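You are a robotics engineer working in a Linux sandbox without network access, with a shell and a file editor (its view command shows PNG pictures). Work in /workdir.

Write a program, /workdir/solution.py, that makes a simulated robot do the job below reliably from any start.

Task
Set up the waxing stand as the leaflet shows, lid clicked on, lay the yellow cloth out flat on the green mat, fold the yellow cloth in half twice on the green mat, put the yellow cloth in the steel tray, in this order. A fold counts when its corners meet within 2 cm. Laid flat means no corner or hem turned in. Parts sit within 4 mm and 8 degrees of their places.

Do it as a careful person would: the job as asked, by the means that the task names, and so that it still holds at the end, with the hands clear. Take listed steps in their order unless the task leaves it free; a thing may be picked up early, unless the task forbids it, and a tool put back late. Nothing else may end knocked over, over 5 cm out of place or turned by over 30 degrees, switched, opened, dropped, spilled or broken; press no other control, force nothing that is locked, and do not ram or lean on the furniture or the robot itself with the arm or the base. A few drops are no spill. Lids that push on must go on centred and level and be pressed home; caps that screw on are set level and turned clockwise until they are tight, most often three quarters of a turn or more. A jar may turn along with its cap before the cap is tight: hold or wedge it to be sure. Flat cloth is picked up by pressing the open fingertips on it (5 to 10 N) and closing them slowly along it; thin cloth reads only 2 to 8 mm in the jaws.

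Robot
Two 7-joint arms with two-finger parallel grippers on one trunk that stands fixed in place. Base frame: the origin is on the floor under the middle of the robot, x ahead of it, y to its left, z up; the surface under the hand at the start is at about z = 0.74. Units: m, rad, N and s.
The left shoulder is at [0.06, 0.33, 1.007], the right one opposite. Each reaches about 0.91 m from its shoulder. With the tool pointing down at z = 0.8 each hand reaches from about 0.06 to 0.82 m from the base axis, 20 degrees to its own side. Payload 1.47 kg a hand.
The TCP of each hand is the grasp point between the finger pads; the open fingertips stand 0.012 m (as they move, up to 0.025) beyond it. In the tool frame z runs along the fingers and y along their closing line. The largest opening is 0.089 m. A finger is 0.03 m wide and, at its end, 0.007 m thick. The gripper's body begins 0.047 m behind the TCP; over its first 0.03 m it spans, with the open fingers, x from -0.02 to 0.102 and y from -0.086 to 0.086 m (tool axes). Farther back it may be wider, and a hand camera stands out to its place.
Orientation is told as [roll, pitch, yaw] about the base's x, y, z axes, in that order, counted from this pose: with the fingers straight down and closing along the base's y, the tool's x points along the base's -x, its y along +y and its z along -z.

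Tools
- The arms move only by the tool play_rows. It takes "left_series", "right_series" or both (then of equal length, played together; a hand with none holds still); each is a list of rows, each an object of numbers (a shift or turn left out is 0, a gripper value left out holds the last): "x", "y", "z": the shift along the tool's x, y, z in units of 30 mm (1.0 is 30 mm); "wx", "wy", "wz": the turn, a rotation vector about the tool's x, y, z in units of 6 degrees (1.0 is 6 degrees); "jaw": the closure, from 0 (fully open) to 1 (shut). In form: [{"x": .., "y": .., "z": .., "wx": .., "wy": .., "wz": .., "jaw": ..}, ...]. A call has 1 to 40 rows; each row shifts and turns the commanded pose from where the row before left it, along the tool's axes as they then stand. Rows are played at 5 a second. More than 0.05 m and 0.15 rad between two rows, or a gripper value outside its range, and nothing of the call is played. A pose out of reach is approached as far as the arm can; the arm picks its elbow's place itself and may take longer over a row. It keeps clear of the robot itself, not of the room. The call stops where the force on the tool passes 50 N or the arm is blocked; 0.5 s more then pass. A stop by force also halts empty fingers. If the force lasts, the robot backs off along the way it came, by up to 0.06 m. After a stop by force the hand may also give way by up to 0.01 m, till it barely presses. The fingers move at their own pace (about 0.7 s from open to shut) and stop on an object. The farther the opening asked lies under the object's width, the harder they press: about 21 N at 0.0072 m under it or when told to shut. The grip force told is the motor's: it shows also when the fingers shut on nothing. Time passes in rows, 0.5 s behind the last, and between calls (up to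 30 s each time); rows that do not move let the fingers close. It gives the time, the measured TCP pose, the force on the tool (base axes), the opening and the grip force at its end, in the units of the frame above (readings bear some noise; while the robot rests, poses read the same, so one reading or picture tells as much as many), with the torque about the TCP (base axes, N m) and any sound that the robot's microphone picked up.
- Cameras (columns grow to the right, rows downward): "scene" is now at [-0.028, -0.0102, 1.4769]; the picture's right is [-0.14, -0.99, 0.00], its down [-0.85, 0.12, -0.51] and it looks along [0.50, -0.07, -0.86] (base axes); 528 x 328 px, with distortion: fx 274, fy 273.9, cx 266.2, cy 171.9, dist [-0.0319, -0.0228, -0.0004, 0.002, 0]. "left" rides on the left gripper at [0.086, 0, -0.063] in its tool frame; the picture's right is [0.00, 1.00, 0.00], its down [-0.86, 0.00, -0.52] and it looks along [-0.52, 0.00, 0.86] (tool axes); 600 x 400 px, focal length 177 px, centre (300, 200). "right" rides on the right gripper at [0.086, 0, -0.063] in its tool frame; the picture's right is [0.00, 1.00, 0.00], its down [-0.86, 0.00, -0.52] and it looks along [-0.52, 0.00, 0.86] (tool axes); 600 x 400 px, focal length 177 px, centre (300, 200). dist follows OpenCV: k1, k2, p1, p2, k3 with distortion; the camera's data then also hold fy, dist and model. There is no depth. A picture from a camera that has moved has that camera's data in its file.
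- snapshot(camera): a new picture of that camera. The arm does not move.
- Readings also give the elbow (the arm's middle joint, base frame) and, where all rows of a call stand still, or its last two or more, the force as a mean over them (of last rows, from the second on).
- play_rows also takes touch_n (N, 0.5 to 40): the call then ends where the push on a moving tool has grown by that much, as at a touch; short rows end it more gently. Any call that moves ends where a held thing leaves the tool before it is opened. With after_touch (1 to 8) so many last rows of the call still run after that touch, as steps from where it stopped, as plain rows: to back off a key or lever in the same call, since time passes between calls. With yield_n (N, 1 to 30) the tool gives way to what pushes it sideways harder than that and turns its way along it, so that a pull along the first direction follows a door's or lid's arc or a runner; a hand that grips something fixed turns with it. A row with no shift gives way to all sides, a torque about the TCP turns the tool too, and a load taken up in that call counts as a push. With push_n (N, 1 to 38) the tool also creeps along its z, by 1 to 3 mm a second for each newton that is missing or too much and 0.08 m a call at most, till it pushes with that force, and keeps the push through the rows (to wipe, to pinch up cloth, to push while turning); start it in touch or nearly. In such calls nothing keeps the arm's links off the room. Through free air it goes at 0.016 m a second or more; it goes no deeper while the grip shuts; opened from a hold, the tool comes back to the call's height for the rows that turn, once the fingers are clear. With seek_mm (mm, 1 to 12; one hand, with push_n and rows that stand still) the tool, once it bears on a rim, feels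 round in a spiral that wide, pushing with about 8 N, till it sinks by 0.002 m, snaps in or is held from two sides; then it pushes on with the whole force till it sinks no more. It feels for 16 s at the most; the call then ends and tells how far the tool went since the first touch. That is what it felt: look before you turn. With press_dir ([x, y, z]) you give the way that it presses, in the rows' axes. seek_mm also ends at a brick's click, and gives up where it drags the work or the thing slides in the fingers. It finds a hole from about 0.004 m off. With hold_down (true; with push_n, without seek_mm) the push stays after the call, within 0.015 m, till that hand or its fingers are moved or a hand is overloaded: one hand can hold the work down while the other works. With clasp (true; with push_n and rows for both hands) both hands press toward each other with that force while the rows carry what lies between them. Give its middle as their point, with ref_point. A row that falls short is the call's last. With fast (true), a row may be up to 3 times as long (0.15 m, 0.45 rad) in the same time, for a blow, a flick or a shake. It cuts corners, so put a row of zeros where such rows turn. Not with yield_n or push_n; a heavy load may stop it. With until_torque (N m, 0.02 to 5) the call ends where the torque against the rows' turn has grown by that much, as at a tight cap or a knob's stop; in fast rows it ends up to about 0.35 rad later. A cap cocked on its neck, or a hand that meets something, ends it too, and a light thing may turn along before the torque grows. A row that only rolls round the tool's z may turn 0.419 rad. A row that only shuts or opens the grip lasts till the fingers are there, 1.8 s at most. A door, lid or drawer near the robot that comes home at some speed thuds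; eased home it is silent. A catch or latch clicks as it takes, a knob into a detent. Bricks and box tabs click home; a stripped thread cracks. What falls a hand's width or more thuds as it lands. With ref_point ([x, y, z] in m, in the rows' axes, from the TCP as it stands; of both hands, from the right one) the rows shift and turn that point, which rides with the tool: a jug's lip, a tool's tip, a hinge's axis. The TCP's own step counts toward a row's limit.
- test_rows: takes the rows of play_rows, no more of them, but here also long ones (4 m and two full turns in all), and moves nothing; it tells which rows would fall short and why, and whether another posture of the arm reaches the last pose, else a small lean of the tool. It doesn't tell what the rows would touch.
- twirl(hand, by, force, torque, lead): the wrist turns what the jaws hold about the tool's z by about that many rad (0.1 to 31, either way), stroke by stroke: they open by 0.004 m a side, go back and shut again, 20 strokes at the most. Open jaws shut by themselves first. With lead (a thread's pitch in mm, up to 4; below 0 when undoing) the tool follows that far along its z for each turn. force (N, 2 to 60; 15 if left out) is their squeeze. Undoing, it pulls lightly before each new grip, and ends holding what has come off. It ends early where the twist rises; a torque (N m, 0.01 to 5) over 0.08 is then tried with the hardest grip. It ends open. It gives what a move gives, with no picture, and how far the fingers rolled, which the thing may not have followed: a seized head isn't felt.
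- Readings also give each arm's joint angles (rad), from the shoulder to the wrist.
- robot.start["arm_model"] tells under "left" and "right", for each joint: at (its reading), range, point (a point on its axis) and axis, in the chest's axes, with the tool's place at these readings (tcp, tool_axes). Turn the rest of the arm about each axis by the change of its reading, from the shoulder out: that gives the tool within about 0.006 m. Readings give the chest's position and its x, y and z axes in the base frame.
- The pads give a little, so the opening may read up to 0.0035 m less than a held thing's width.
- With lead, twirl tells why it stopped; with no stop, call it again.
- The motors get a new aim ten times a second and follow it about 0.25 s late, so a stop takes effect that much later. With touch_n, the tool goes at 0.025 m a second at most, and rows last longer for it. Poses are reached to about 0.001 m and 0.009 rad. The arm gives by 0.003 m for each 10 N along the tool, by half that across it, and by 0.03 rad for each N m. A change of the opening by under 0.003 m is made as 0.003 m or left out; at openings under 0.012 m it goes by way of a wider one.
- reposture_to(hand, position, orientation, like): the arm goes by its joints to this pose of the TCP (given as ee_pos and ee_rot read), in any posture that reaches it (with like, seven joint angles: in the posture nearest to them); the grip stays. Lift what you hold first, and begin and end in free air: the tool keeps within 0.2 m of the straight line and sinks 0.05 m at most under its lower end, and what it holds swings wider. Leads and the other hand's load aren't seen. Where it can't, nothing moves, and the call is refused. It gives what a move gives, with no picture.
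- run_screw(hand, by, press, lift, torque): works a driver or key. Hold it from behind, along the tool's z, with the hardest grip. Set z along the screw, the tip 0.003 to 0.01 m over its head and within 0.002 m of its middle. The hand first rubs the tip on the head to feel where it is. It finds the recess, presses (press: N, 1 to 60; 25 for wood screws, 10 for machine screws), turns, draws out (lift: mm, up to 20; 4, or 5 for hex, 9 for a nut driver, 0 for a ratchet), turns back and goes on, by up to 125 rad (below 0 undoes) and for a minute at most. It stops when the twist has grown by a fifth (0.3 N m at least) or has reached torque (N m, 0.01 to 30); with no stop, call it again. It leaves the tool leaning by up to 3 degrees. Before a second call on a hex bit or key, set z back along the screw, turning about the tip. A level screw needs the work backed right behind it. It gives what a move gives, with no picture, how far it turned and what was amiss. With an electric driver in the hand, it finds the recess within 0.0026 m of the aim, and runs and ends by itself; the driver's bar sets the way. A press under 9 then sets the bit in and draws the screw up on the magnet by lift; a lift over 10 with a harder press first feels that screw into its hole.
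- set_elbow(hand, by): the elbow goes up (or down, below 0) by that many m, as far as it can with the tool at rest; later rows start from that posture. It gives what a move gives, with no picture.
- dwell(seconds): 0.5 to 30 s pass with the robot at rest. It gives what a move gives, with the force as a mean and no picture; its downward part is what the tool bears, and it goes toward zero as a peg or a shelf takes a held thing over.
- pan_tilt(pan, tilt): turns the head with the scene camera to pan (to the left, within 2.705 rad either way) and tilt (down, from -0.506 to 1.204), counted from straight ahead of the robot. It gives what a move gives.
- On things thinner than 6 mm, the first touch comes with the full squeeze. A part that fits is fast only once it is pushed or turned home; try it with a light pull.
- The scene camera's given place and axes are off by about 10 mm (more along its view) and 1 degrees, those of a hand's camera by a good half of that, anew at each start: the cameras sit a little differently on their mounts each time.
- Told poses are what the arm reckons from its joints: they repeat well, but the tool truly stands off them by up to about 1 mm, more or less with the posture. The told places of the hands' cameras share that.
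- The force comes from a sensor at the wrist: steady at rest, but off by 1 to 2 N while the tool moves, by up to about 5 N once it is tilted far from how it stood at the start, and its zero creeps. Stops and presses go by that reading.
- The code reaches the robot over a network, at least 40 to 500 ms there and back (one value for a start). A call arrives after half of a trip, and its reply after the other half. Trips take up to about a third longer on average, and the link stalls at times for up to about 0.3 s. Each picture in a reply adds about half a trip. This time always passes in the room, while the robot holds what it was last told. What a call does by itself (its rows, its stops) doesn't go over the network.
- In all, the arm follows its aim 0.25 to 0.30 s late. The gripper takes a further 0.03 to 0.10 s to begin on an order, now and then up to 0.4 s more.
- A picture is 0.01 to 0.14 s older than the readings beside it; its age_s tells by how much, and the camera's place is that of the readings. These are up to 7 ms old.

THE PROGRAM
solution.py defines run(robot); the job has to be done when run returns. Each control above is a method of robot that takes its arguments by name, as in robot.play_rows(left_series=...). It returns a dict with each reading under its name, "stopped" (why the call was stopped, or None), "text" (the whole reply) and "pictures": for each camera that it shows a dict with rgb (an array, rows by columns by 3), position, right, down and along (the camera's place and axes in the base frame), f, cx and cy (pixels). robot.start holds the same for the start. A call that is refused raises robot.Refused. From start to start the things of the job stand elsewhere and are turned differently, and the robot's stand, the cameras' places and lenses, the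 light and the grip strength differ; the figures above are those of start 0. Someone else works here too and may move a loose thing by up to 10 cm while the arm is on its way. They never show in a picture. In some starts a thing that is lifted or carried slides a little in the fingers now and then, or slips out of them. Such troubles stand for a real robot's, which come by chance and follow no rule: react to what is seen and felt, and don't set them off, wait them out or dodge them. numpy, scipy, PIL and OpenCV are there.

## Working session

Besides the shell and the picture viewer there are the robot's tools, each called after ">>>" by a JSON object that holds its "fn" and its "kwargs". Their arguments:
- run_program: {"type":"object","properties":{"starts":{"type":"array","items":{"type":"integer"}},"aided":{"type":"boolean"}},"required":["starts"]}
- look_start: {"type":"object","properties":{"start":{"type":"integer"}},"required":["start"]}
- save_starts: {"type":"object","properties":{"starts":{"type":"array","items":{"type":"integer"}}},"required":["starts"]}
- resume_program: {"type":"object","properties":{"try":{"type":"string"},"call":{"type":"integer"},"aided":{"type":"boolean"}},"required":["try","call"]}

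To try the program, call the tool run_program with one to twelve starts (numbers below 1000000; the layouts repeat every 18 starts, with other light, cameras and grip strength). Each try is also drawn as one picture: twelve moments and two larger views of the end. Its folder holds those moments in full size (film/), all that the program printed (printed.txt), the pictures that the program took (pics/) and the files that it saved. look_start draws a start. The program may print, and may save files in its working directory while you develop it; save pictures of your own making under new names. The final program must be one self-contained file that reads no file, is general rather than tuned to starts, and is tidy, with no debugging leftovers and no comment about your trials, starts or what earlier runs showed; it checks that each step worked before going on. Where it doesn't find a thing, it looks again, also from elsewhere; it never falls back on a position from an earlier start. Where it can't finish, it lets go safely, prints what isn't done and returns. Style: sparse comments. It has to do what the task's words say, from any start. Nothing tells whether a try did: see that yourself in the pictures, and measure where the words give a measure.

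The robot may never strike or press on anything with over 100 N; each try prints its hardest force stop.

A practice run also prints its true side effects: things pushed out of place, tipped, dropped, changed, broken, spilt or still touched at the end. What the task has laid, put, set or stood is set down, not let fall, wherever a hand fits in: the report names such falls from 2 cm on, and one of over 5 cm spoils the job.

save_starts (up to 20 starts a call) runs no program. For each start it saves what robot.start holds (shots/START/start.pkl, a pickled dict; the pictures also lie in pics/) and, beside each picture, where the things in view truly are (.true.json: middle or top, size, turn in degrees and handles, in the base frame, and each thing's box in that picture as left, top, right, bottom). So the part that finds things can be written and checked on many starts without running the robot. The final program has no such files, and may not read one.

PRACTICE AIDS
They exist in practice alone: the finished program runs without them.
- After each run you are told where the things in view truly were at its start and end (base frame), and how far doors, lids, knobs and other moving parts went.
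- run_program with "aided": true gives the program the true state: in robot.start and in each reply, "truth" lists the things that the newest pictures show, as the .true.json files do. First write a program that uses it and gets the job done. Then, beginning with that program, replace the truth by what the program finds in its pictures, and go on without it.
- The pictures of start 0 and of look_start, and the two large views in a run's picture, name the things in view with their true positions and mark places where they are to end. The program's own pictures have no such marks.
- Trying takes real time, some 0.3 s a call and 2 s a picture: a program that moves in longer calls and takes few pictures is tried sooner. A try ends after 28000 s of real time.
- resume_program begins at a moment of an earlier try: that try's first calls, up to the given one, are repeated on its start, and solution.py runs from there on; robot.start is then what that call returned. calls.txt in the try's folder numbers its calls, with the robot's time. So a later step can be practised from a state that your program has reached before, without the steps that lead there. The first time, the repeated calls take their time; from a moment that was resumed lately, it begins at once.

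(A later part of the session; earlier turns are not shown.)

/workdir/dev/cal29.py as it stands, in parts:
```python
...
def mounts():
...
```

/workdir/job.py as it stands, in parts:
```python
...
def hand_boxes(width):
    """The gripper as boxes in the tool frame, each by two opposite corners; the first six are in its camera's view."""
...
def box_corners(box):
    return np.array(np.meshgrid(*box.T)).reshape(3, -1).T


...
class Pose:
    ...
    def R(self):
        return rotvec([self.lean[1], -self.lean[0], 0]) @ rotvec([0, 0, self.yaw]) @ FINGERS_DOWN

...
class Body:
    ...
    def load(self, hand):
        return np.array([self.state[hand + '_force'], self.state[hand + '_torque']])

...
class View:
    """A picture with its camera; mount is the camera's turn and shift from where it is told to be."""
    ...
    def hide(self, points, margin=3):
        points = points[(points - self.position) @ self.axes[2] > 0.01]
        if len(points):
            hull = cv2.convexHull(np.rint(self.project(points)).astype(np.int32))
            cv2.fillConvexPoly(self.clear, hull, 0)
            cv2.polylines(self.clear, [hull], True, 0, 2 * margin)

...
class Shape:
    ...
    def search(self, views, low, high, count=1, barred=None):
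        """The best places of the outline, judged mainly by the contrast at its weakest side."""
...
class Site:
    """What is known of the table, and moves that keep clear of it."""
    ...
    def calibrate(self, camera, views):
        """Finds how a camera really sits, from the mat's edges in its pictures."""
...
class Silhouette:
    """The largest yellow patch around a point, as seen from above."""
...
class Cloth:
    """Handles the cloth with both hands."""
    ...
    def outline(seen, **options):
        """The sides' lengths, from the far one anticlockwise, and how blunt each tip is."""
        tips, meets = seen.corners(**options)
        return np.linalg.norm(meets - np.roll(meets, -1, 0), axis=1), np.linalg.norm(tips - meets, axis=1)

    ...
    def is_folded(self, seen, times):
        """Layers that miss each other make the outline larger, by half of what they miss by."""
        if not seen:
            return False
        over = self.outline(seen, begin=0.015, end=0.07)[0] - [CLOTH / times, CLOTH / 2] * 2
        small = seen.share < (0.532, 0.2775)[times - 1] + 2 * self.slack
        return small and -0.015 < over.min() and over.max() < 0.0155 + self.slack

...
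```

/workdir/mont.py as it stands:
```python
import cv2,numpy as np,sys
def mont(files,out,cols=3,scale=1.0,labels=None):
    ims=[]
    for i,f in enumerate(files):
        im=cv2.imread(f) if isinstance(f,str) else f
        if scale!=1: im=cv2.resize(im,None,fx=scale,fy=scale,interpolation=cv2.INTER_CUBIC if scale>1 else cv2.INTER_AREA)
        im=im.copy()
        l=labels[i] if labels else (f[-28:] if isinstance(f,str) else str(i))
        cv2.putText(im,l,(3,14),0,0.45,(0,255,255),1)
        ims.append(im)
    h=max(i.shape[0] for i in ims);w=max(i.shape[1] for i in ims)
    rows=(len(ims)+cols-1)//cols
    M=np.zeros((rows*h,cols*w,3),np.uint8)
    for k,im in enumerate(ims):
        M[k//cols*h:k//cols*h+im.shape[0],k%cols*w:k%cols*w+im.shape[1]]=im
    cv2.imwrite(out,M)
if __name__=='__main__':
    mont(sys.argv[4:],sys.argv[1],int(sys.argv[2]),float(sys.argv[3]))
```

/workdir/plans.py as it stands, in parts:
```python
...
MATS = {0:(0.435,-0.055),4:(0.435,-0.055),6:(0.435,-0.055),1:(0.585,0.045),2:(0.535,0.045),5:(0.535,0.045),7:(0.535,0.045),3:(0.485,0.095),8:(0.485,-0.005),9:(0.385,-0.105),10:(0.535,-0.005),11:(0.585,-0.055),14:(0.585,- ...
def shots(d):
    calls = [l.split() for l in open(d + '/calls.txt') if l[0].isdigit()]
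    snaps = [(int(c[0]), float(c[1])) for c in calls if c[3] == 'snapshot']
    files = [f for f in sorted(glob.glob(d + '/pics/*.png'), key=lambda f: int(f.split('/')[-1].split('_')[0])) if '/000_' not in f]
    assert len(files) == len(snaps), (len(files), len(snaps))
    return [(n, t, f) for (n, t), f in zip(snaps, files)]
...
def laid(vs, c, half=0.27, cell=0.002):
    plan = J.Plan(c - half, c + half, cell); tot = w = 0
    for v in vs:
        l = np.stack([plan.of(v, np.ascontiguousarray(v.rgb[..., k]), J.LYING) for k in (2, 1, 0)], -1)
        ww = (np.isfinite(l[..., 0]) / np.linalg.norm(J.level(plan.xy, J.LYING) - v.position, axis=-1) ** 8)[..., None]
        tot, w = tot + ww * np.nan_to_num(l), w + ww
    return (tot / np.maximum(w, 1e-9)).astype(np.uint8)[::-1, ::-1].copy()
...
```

View /workdir/p170.png

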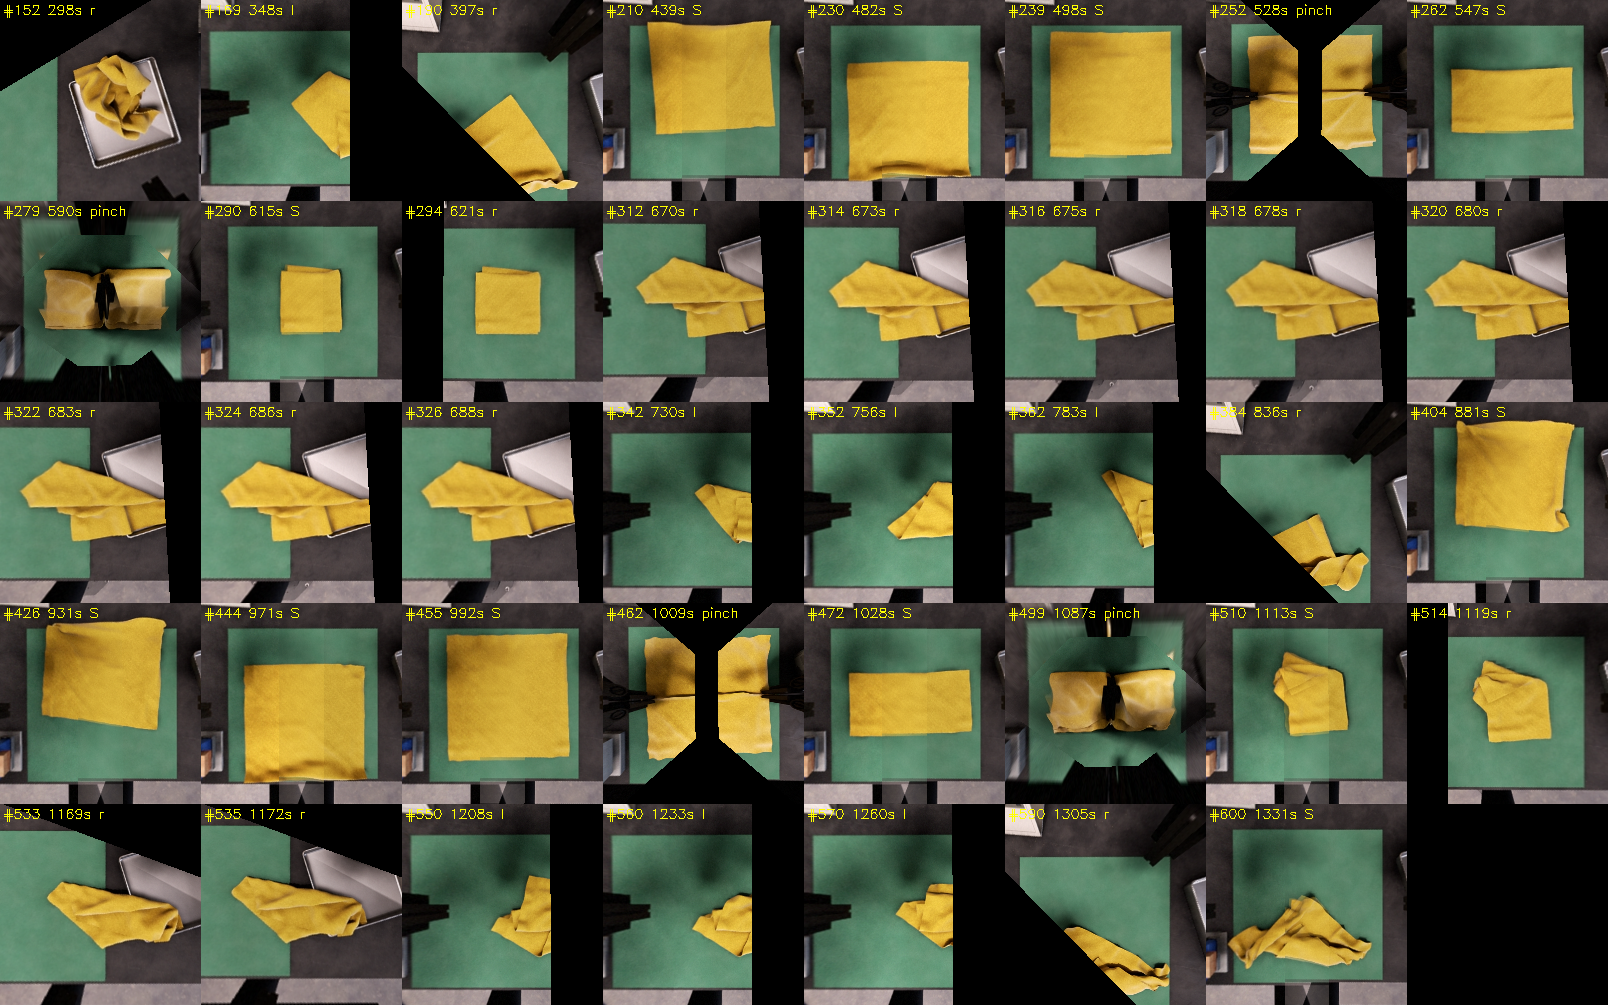

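View /workdir/p178.png

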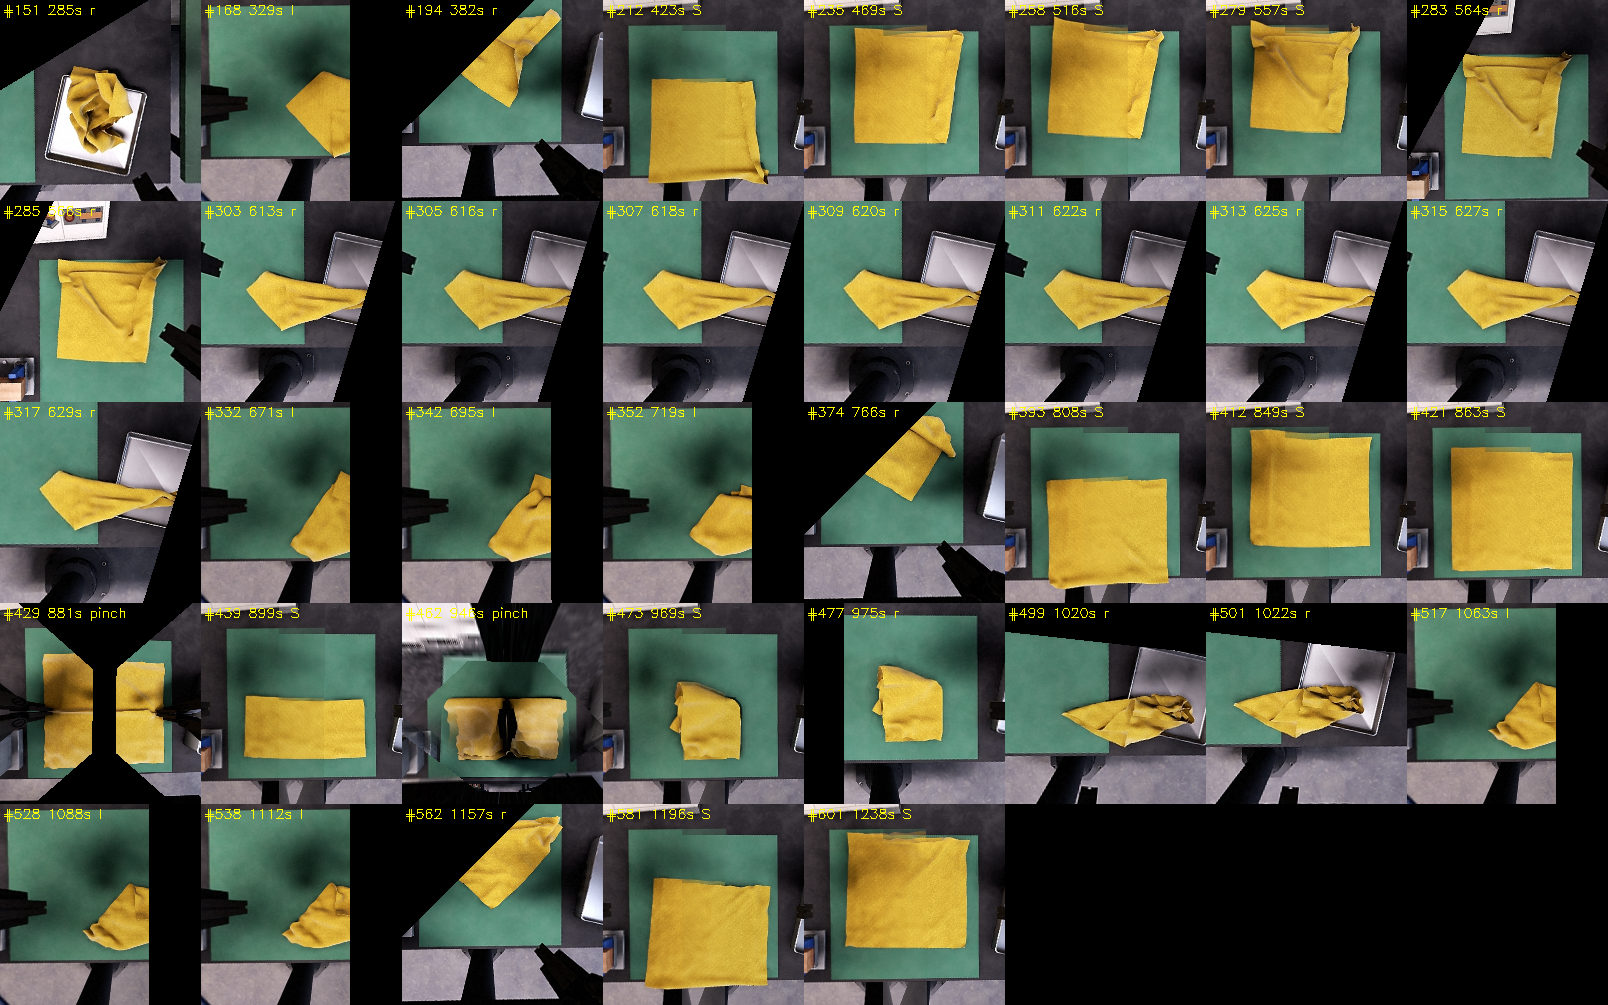

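View /workdir/p171.png

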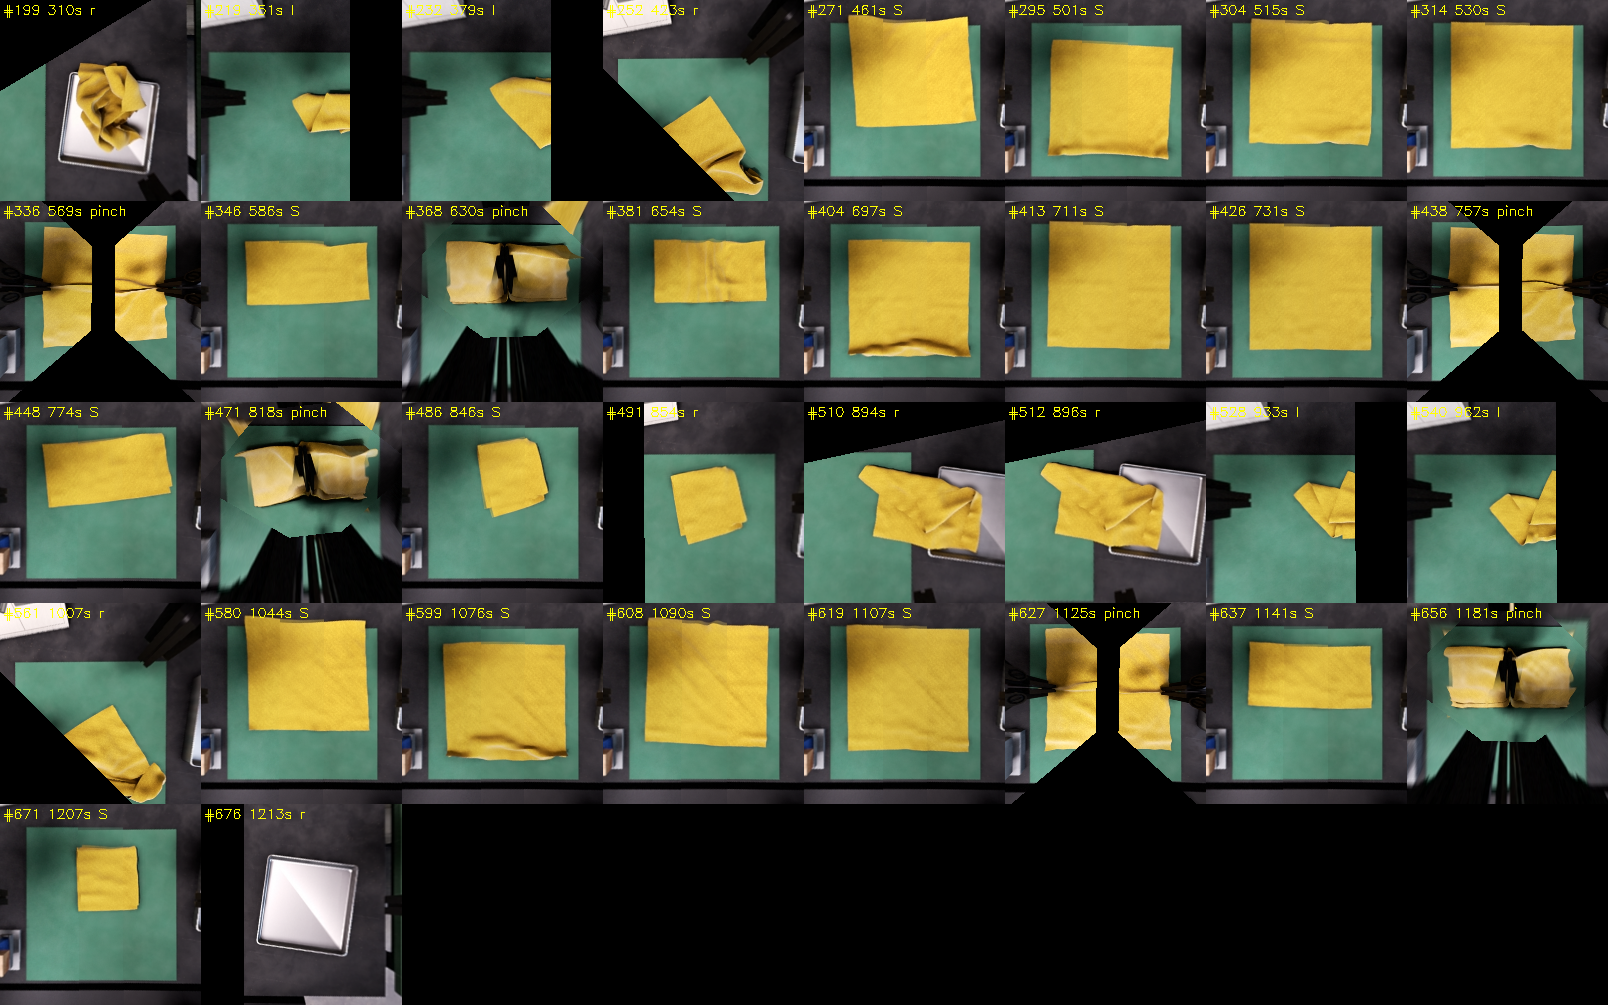

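View /workdir/p176.png

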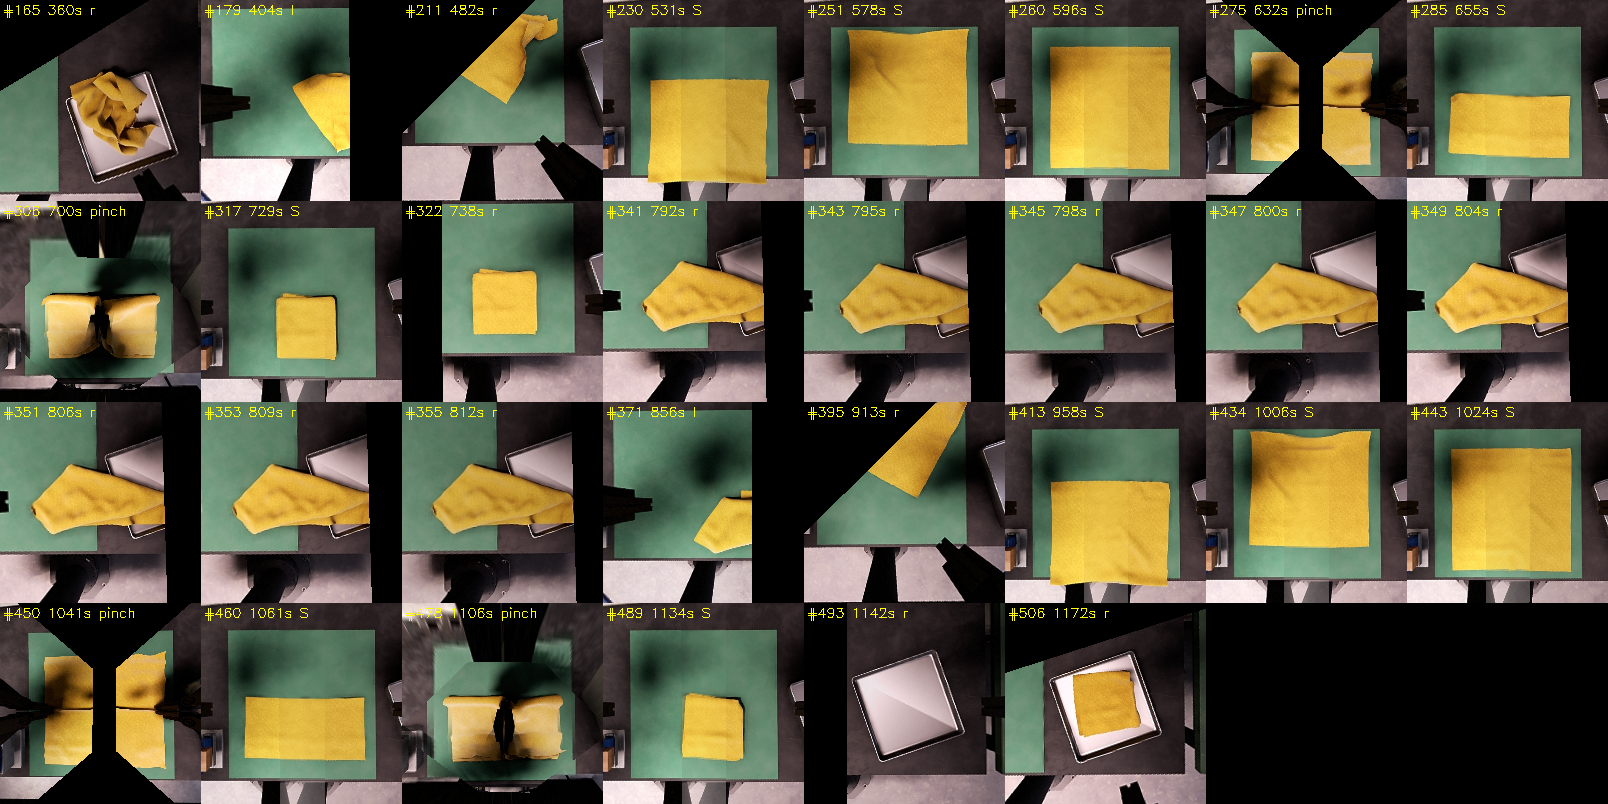

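```bash
cd /workdir; cat > ov.py <<'EOF'
import glob, re, ast
rows = []
for f in sorted(glob.glob('runs/1[12][0-9]_start*/log.txt')):
    if int(f[5:8]) < 114: continue
    last = None; one = None
    for l in open(f):
        m = re.search(r'STAGE (fold1|fold2|tray) open ([\d.]+) (\[[^\]]*\])', l)
        if m: last = (m[1], ast.literal_eval(m[3]))
        m = re.search(r'STAGE over \[([^\]]*)\] ([\d.]+)', l)
        if m and last:
            o = [int(float(x)) for x in m[1].split()]
            if last[0] == 'fold1': one = (o, sorted(last[1])[:2], m[2])
            else: rows.append((last[0], max(last[1]), o, m[2], one if last[0] == 'fold2' else '', f[5:-8]))
            last = None
for r in sorted(rows, key=lambda r: r[:2]): print(*r)
EOF
python3 ov.py
cat > off.py <<'EOF'
import sys, json, numpy as np, cv2, importlib
import plans
J = plans.J
def hview(f, mount=np.zeros(6), width=0.002):
    p = json.load(open(f[:-4] + '.json')); p['rgb'] = cv2.imread(f)[..., ::-1]; v = J.View(p, mount)
    if 'scene' not in f:
        A = np.array([p['right'], p['down'], p['along']]).T; R = A @ np.array([[0, 1, 0], [-0.857, 0, -0.515], [-0.515, 0, 0.857]]); P = np.array(p['position']) - R @ J.CAMERA
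        for box in [*J.hand_boxes(width)[:6], np.array([(-0.03, -0.056, -0.056), (0.032, 0.056, -0.045)])]: v.hide(J.box_corners(box) @ R.T + P)
    return v
def setup(run):
    d = 'runs/' + run; S = plans.shots(d); site = J.Site(None)
    site.mat = np.r_[plans.MATS[int(d.split('start')[1]) % 18], 0]
    for h in J.HANDS: assert site.calibrate(h, [hview(s[2]) for s in S if h in s[2]][:5])
    c = J.Cloth(site); by = {s[0]: s[2] for s in S}
    V = lambda n: hview(by[n], site.mounts[by[n].split('_')[-1][:-4]])
    sil = lambda n: J.Silhouette([V(n), V(n + 1)], site.mat[:2], 0.25)
    surveys = [s[0] for s, t in zip(S, S[1:]) if t[0] == s[0] + 1 and json.load(open(s[2][:-4] + '.json'))['position'][2] > 0.93]
    return site, c, V, sil, surveys
if __name__ == '__main__':
    for run in sys.argv[1:]:
        site, c, V, sil, surveys = setup(run)
        for n in surveys:
            s = sil(n)
            if s and s.share < 0.6:
                t = 1 if s.share > 0.4 else 2
                print(run, n, t, ((c.outline(s, begin=0.015, end=0.07)[0] - [J.CLOTH / t, J.CLOTH / 2] * 2) * 1000).round(), round(s.share, 3), c.is_folded(s, t))
EOF
for s in 168 169 170 171 172 173 175 176 177 178 179; do python3 off.py 123_start$s & done | sort; wait
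```

```text
fold2 9 [8, 8, 8, 5] 0.27 ([5, 7, 11, 5], [6, 7], '0.525') 121_start145
fold2 10 [11, 7, 12, 0] 0.265 ([-1, 5, 10, 4], [2, 3], '0.517') 120_start129
fold2 11 [3, 9, 7, 0] 0.264 ([1, 7, 5, 3], [2, 2], '0.517') 120_start141
fold2 12 [5, 6, 5, 5] 0.267 None 118_start3
fold2 12 [2, 3, 14, 1] 0.261 ([3, 4, 8, 4], [2, 4], '0.52') 120_start137
fold2 12 [0, 9, 4, 4] 0.26 ([1, 4, 5, 3], [1, 5], '0.509') 121_start144
fold2 12 [8, 3, 5, 7] 0.27 ([2, 7, 8, 5], [1, 6], '0.523') 121_start146
fold2 12 [2, 7, 5, 3] 0.268 ([1, 2, 8, 3], [4, 5], '0.519') 121_start147
fold2 13 [8, 6, 6, 5] 0.267 ([0, 6, 11, 5], [3, 6], '0.52') 120_start136
fold2 13 [5, 4, 6, 4] 0.263 ([1, 4, 5, 3], [1, 3], '0.514') 120_start138
fold2 13 [4, 1, 0, 4] 0.26 ([1, 4, 4, 4], [1, 5], '0.514') 121_start155
fold2 13 [5, 9, 5, 6] 0.264 ([-1, 7, 11, 5], [3, 4], '0.518') 122_start0
fold2 13 [5, 10, 6, 6] 0.269 ([5, 6, 11, 7], [2, 5], '0.526') 122_start11
fold2 13 [5, 11, 7, 3] 0.268 ([1, 3, 6, 5], [2, 4], '0.513') 122_start17
fold2 13 [6, 8, 8, 6] 0.268 ([3, 7, 9, 6], [1, 3], '0.522') 122_start27
fold2 14 [7, 12, 9, 1] 0.275 ([2, 7, 12, 7], [4, 5], '0.52') 115_start9
fold2 14 [5, 9, 5, 4] 0.27 ([-1, 5, 10, 4], [2, 3], '0.517') 120_start129
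fold2 14 [3, 10, 7, 4] 0.272 ([0, 6, 11, 6], [1, 2], '0.516') 120_start135
fold2 14 [7, 7, 9, 0] 0.27 ([4, 7, 7, 4], [3, 4], '0.519') 121_start161
fold2 14 [8, 16, 8, -3] 0.274 ([4, 7, 9, 3], [4, 4], '0.52') 122_start45
fold2 15 [4, 7, 4, 2] 0.265 ([4, 7, 8, 3], [3, 6], '0.519') 121_start159
fold2 15 [14, 9, 5, 6] 0.275 ([4, 6, 8, 5], [4, 4], '0.523') 122_start15
fold2 16 [6, 6, 4, 4] 0.265 ([5, 6, 5, 4], [4, 5], '0.525') 115_start1
fold2 16 [4, 7, 6, 3] 0.264 ([2, 4, 9, 5], [2, 3], '0.518') 120_start134
fold2 16 [12, 8, 6, 6] 0.272 ([3, 4, 8, 4], [2, 4], '0.52') 120_start137
fold2 16 [10, 7, 3, 3] 0.274 ([-4, 7, 10, 2], [4, 5], '0.503') 121_start148
fold2 16 [4, 8, 6, 7] 0.272 ([-1, 6, 6, 5], [1, 2], '0.515') 122_start13
fold2 16 [2, 1, 6, 0] 0.265 ([1, 6, 9, 7], [1, 5], '0.519') 122_start35
fold2 17 [1, 7, 17, 3] 0.27 ([-2, -1, 7, 1], [3, 5], '0.509') 114_start17
fold2 17 [1, 4, 4, 2] 0.26 ([-2, 5, 7, 4], [3, 16], '0.512') 115_start8
fold2 17 [7, 14, 7, 4] 0.276 ([2, 7, 12, 7], [4, 5], '0.52') 115_start9
fold2 18 [5, 11, 7, 1] 0.269 ([4, 3, 7, 4], [1, 2], '0.515') 122_start49
fold2 19 [10, 16, 10, 1] 0.275 ([1, 5, 11, 4], [1, 7], '0.522') 114_start9
fold2 19 [5, 8, 6, 6] 0.267 ([5, 6, 5, 4], [4, 5], '0.525') 115_start1
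fold2 21 [6, 4, 9, -6] 0.264 ([1, 7, 9, 6], [1, 5], '0.522') 114_start11
fold2 22 [12, 5, 8, 2] 0.276 ([3, 0, 6, 4], [1, 6], '0.516') 115_start17
fold2 22 [9, 3, 4, 2] 0.275 ([3, 0, 6, 4], [1, 6], '0.516') 115_start17
fold2 22 [1, 6, 3, 2] 0.26 ([-2, 5, 7, 4], [3, 16], '0.512') 115_start8
fold2 23 [5, 3, 17, 4] 0.27 ([-2, -1, 7, 1], [3, 5], '0.509') 114_start17
fold2 23 [13, 8, 16, 3] 0.278 ([1, 5, 11, 4], [1, 7], '0.522') 114_start9
fold2 24 [2, 8, 11, 5] 0.268 ([-3, 5, 8, 2], [4, 6], '0.513') 114_start0
fold2 25 [0, 3, 20, 7] 0.275 ([5, 6, 9, 5], [1, 2], '0.526') 115_start11
fold2 26 [-4, 3, 14, 7] 0.268 ([5, 6, 9, 5], [1, 2], '0.526') 115_start11
fold2 30 [5, 13, 18, 5] 0.291 ([-1, 6, 11, 5], [2, 5], '0.516') 115_start0
fold2 30 [3, 27, 5, 4] 0.285 ([2, 5, 10, 3], [4, 4], '0.513') 121_start150
fold2 31 [20, -3, 9, -3] 0.284 ([0, 4, 9, 4], [2, 4], '0.511') 114_start3
fold2 32 [9, 18, 10, -18] 0.266 ([2, 4, 5, 2], [6, 9], '0.513') 114_start13
fold2 34 [4, 11, 18, 6] 0.291 ([-1, 6, 11, 5], [2, 5], '0.516') 115_start0
fold2 35 [20, -6, 23, -1] 0.285 ([0, 4, 9, 4], [2, 4], '0.511') 114_start3
fold2 36 [7, 22, -5, 5] 0.277 ([7, 4, 8, 3], [2, 2], '0.52') 120_start131
fold2 37 [-7, -7, 35, -3] 0.284 ([-8, 7, 10, 5], [6, 6], '0.514') 114_start15
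fold2 41 [5, 24, 0, 4] 0.282 ([0, 8, 5, 3], [2, 8], '0.515') 115_start10
fold2 41 [7, 20, 0, -1] 0.28 ([7, 4, 8, 3], [2, 2], '0.52') 120_start131
fold2 42 [4, 20, 3, 5] 0.284 ([0, 8, 5, 3], [2, 8], '0.515') 115_start10
fold2 46 [0, 14, 29, 3] 0.287 ([4, 6, 7, 5], [2, 6], '0.519') 115_start13
fold2 47 [5, -4, 27, -2] 0.288 ([4, 6, 7, 5], [2, 6], '0.519') 115_start13
fold2 53 [10, -2, 18, 1] 0.289 ([0, 6, 11, 6], [1, 2], '0.516') 120_start135
fold2 106 [7, 51, -9, -2] 0.322 ([-2, 6, 8, 4], [2, 5], '0.514') 115_start3
fold2 145 [45, -5, 1, -19] 0.335 ([-9, 2, 10, 4], [3, 5], '0.507') 114_start10
fold2 146 [31, 53, 1, -10] 0.318 ([1, 6, 7, 2], [5, 6], '0.518') 115_start2
fold2 209 [7, 6, -31, 59] 0.295 None 116_start3
fold2 299 [-24, 1, -11, 2] 0.477 ([1, 4, 7, 4], [1, 2], '0.515') 115_start5
tray 4 [-8, 0, 0, -8] 0.241  115_start1
tray 4 [-7, 0, 1, -7] 0.244  115_start1
tray 5 [-1, 3, 0, -1] 0.25  120_start129
tray 7 [-2, 2, -1, -5] 0.242  121_start144
tray 7 [3, 0, 3, -3] 0.251  121_start145
tray 9 [-6, -3, 0, -7] 0.238  120_start136
tray 9 [-1, -1, -4, -9] 0.243  121_start161
tray 11 [-5, -2, 3, -9] 0.245  120_start138
tray 13 [-2, -1, 2, -7] 0.246  121_start159
tray 16 [-3, 1, 0, -3] 0.242  115_start8
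tray 16 [-3, 0, 1, -4] 0.244  115_start8
tray 16 [0, 0, 7, -5] 0.245  120_start141
tray 17 [-10, -4, 12, -6] 0.246  115_start11
tray 17 [6, 10, 4, -5] 0.252  115_start17
tray 17 [5, 11, 5, -5] 0.257  115_start17
tray 17 [1, -4, -5, -2] 0.254  121_start148
tray 17 [-3, -3, 0, -4] 0.243  121_start155
tray 18 [0, -8, 8, -10] 0.249  114_start11
tray 18 [-9, -3, 15, 0] 0.253  115_start11
tray 18 [1, 4, -1, -8] 0.248  115_start9
tray 18 [3, 5, 2, -6] 0.255  115_start9
tray 18 [-3, -2, 6, -3] 0.253  121_start146
tray 20 [3, 2, 14, -2] 0.258  121_start147
tray 21 [-2, 0, 0, -3] 0.245  122_start0
tray 23 [2, 0, 7, -5] 0.254  115_start0
tray 23 [3, 4, 9, -1] 0.264  115_start0
tray 40 [-5, -5, 21, -6] 0.26  114_start0
tray 40 [-1, 5, 3, -2] 0.259  115_start13
tray 40 [-2, 9, 7, -2] 0.268  115_start13
tray 41 [2, 11, 1, -12] 0.253  115_start10
tray 41 [0, 12, 4, -8] 0.261  115_start10
123_start168 283 1 [1. 7. 9. 4.] 0.52 True
123_start168 314 2 [10. 12.  6.  2.] 0.274 True
123_start169 326 1 [2. 3. 9. 3.] 0.517 True
123_start169 358 2 [ 4.  8. 10.  2.] 0.269 True
123_start170 262 1 [2. 6. 7. 3.] 0.518 True
123_start170 290 2 [ 6. 20.  8.  2.] 0.279 False
123_start170 472 1 [2. 8. 8. 2.] 0.518 True
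123_start170 510 2 [ 0. 58.  7. -6.] 0.314 False
123_start170 600 2 [ 241.  -71.  171. -125.] 0.373 False
123_start171 346 1 [ 4.  4.  7. -9.] 0.504 True
123_start171 381 1 [-23.   2. -18.  -2.] 0.463 False
123_start171 448 1 [ 7.  4. 15. -3.] 0.521 True
123_start171 486 2 [ 5. 31.  4.  5.] 0.296 False
123_start171 637 1 [ 1.  6. 11.  4.] 0.523 True
123_start171 671 2 [ 6. 11.  8.  6.] 0.27 True
123_start172 334 1 [1. 3. 7. 2.] 0.513 True
123_start172 362 2 [6. 7. 1. 3.] 0.259 True
123_start173 268 1 [3. 4. 7. 5.] 0.518 True
123_start173 301 2 [ 9. 14.  4.  1.] 0.273 True
123_start175 342 1 [-1.  4.  7.  5.] 0.51 True
123_start175 383 2 [ 4.  9. 11.  1.] 0.272 True
123_start176 285 1 [2. 3. 7. 5.] 0.515 True
123_start176 317 2 [ 4. 14.  5.  5.] 0.27 True
123_start176 460 1 [2. 4. 5. 7.] 0.519 True
123_start176 489 2 [-0. 10. 13.  1.] 0.267 True
123_start177 283 1 [1. 6. 7. 3.] 0.517 True
123_start177 313 2 [6. 8. 8. 6.] 0.269 True
123_start178 439 1 [-2.  5.  6.  4.] 0.512 True
123_start178 473 2 [ 22.  53. -13.  -8.] 0.307 False
123_start179 261 1 [3. 2. 6. 4.] 0.517 True
123_start179 292 2 [9. 6. 2. 6.] 0.265 True
```

```bash
cd /workdir; cat > v1.py <<'EOF'
import off, plans, numpy as np
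from mont import mont
ims, labs = [], []
for run, ns in (('170', (262, 290, 472, 510)), ('176', (285, 317, 460, 489)), ('171', (346, 381, 448, 486)), ('178', (421, 439, 473)), ('173', (301,))):
    site, c, V, sil, sv = off.setup('123_start' + run)
    for n in ns:
        s = sil(n); ims.append(plans.laid([V(n), V(n + 1)], s.centre, 0.18, 0.001)); labs.append(f'{run} {n}')
mont(ims, 'm.png', 4, 1, labs)
EOF
python3 v1.py
```

```text
(no output)
```

View /workdir/m.png

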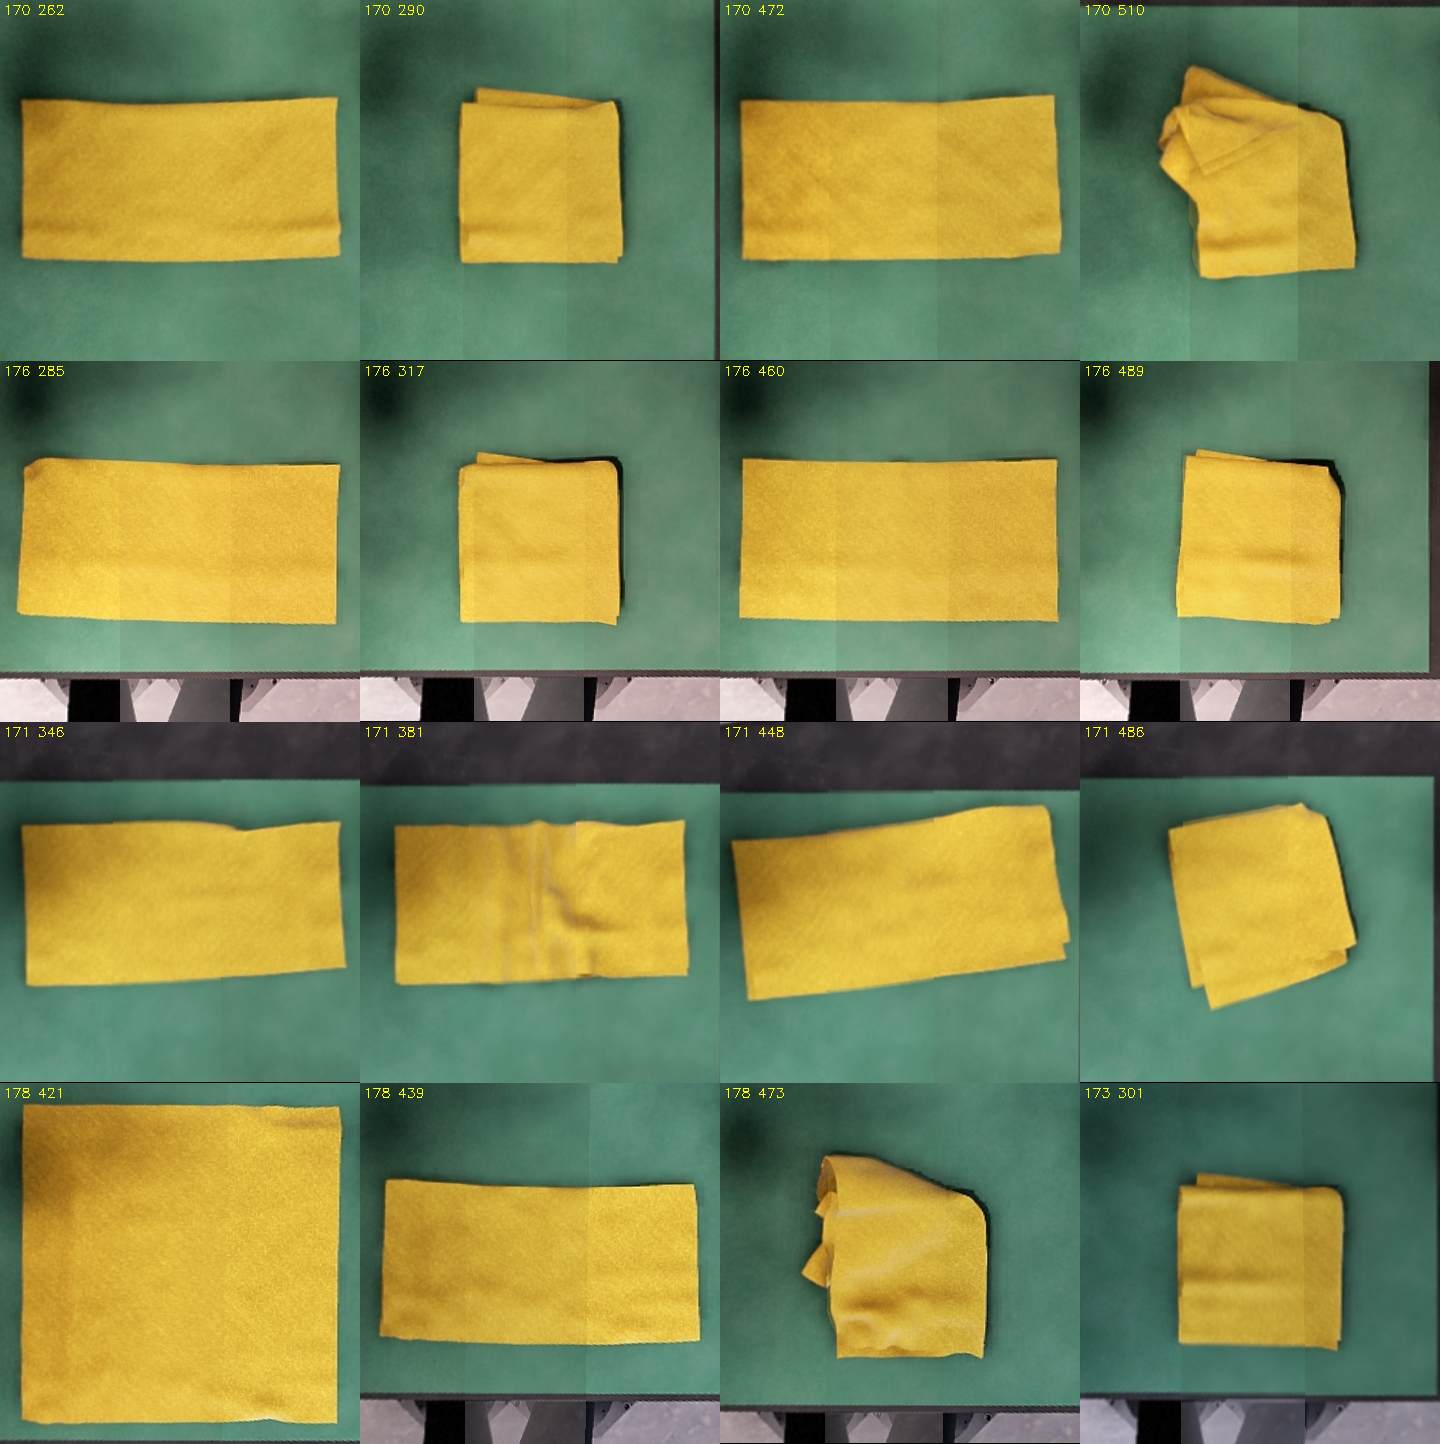

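```bash
cd /workdir; cat > v2.py <<'EOF'
import plans, json, cv2, numpy as np
from mont import mont
fs, labs = [], []
for run, n in (('170', 279), ('170', 499), ('178', 462), ('176', 478)):
    by = {s[0]: s[2] for s in plans.shots('runs/123_start' + run)}
    for k in (n, n + 1):
        p = json.load(open(by[k][:-4] + '.json')); fs.append(by[k]); labs.append(f"{run} {k} {by[k].split('_')[-1]} {p['position']} {p['along']}")
mont(fs, 'm.png', 2, 1, labs)
EOF
python3 v2.py; sed -n '472,511p' runs/123_start170/calls.txt | tr '\n' ';'; echo; sed -n '262,291p' runs/123_start170/calls.txt | tr '\n' ';'; echo; sed -n '439,474p' runs/123_start178/calls.txt | tr '\n' ';'; ls runs/123_start17[08]/film
```

```text
472 1027.7 s snapshot;473 1028.1 s snapshot;474 1033.1 s play_rows;475 1036.8 s play_rows;476 1038.2 s play_rows;477 1040.4 s play_rows;478 1042.0 s play_rows;479 1043.6 s play_rows;480 1045.2 s play_rows;481 1047.4 s play_rows;482 1049.6 s play_rows;483 1051.8 s play_rows;484 1056.2 s play_rows;485 1057.6 s play_rows;486 1059.8 s play_rows;487 1062.0 s play_rows;488 1063.6 s play_rows;489 1065.2 s play_rows;490 1066.8 s play_rows;491 1068.4 s play_rows;492 1070.0 s play_rows;493 1071.6 s play_rows;494 1073.2 s play_rows;495 1074.8 s play_rows;496 1076.4 s play_rows;497 1085.5 s play_rows;498 1086.8 s play_rows;499 1087.1 s snapshot;500 1087.5 s snapshot;501 1090.7 s play_rows;502 1093.3 s play_rows;503 1095.4 s play_rows;504 1096.8 s play_rows;505 1099.6 s play_rows;506 1101.2 s play_rows;507 1103.8 s play_rows;508 1108.0 s play_rows;509 1112.6 s play_rows;510 1112.9 s snapshot;511 1113.2 s snapshot;
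262 547.2 s snapshot;263 547.6 s snapshot;264 552.7 s play_rows;265 556.4 s play_rows;266 557.8 s play_rows;267 560.0 s play_rows;268 561.6 s play_rows;269 563.8 s play_rows;270 566.0 s play_rows;271 568.2 s play_rows;272 572.6 s play_rows;273 574.0 s play_rows;274 576.2 s play_rows;275 578.4 s play_rows;276 580.0 s play_rows;277 587.8 s play_rows;278 589.2 s play_rows;279 589.5 s snapshot;280 589.9 s snapshot;281 593.0 s play_rows;282 595.9 s play_rows;283 597.3 s play_rows;284 598.7 s play_rows;285 601.8 s play_rows;286 603.0 s play_rows;287 605.6 s play_rows;288 609.8 s play_rows;289 614.4 s play_rows;290 614.7 s snapshot;291 615.1 s snapshot;
439 898.8 s snapshot;440 899.0 s snapshot;441 903.5 s play_rows;442 905.8 s play_rows;443 907.0 s play_rows;444 909.1 s play_rows;445 910.6 s play_rows;446 912.7 s play_rows;447 914.8 s play_rows;448 916.9 s play_rows;449 921.1 s play_rows;450 922.4 s play_rows;451 924.5 s play_rows;452 926.0 s play_rows;453 927.5 s play_rows;454 929.5 s play_rows;455 931.0 s play_rows;456 932.5 s play_rows;457 934.0 s play_rows;458 935.5 s play_rows;459 936.9 s play_rows;460 944.6 s play_rows;461 945.9 s play_rows;462 946.0 s snapshot;463 946.2 s snapshot;464 949.2 s play_rows;465 951.7 s play_rows;466 953.0 s play_rows;467 954.3 s play_rows;468 956.8 s play_rows;469 957.9 s play_rows;470 960.4 s play_rows;471 964.4 s play_rows;472 968.9 s play_rows;473 969.0 s snapshot;474 969.2 s snapshot;runs/123_start170/film:
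00_0s.png
01_37s.png
02_103s.png
03_148s.png
04_208s.png
05_324s.png
06_448s.png
07_694s.png
08_816s.png
09_955s.png
10_1176s.png
11_1340s.png

runs/123_start178/film:
00_0s.png
01_35s.png
02_90s.png
03_130s.png
04_211s.png
05_282s.png
06_446s.png
07_620s.png
08_766s.png
09_896s.png
10_1104s.png
11_1247s.png
```

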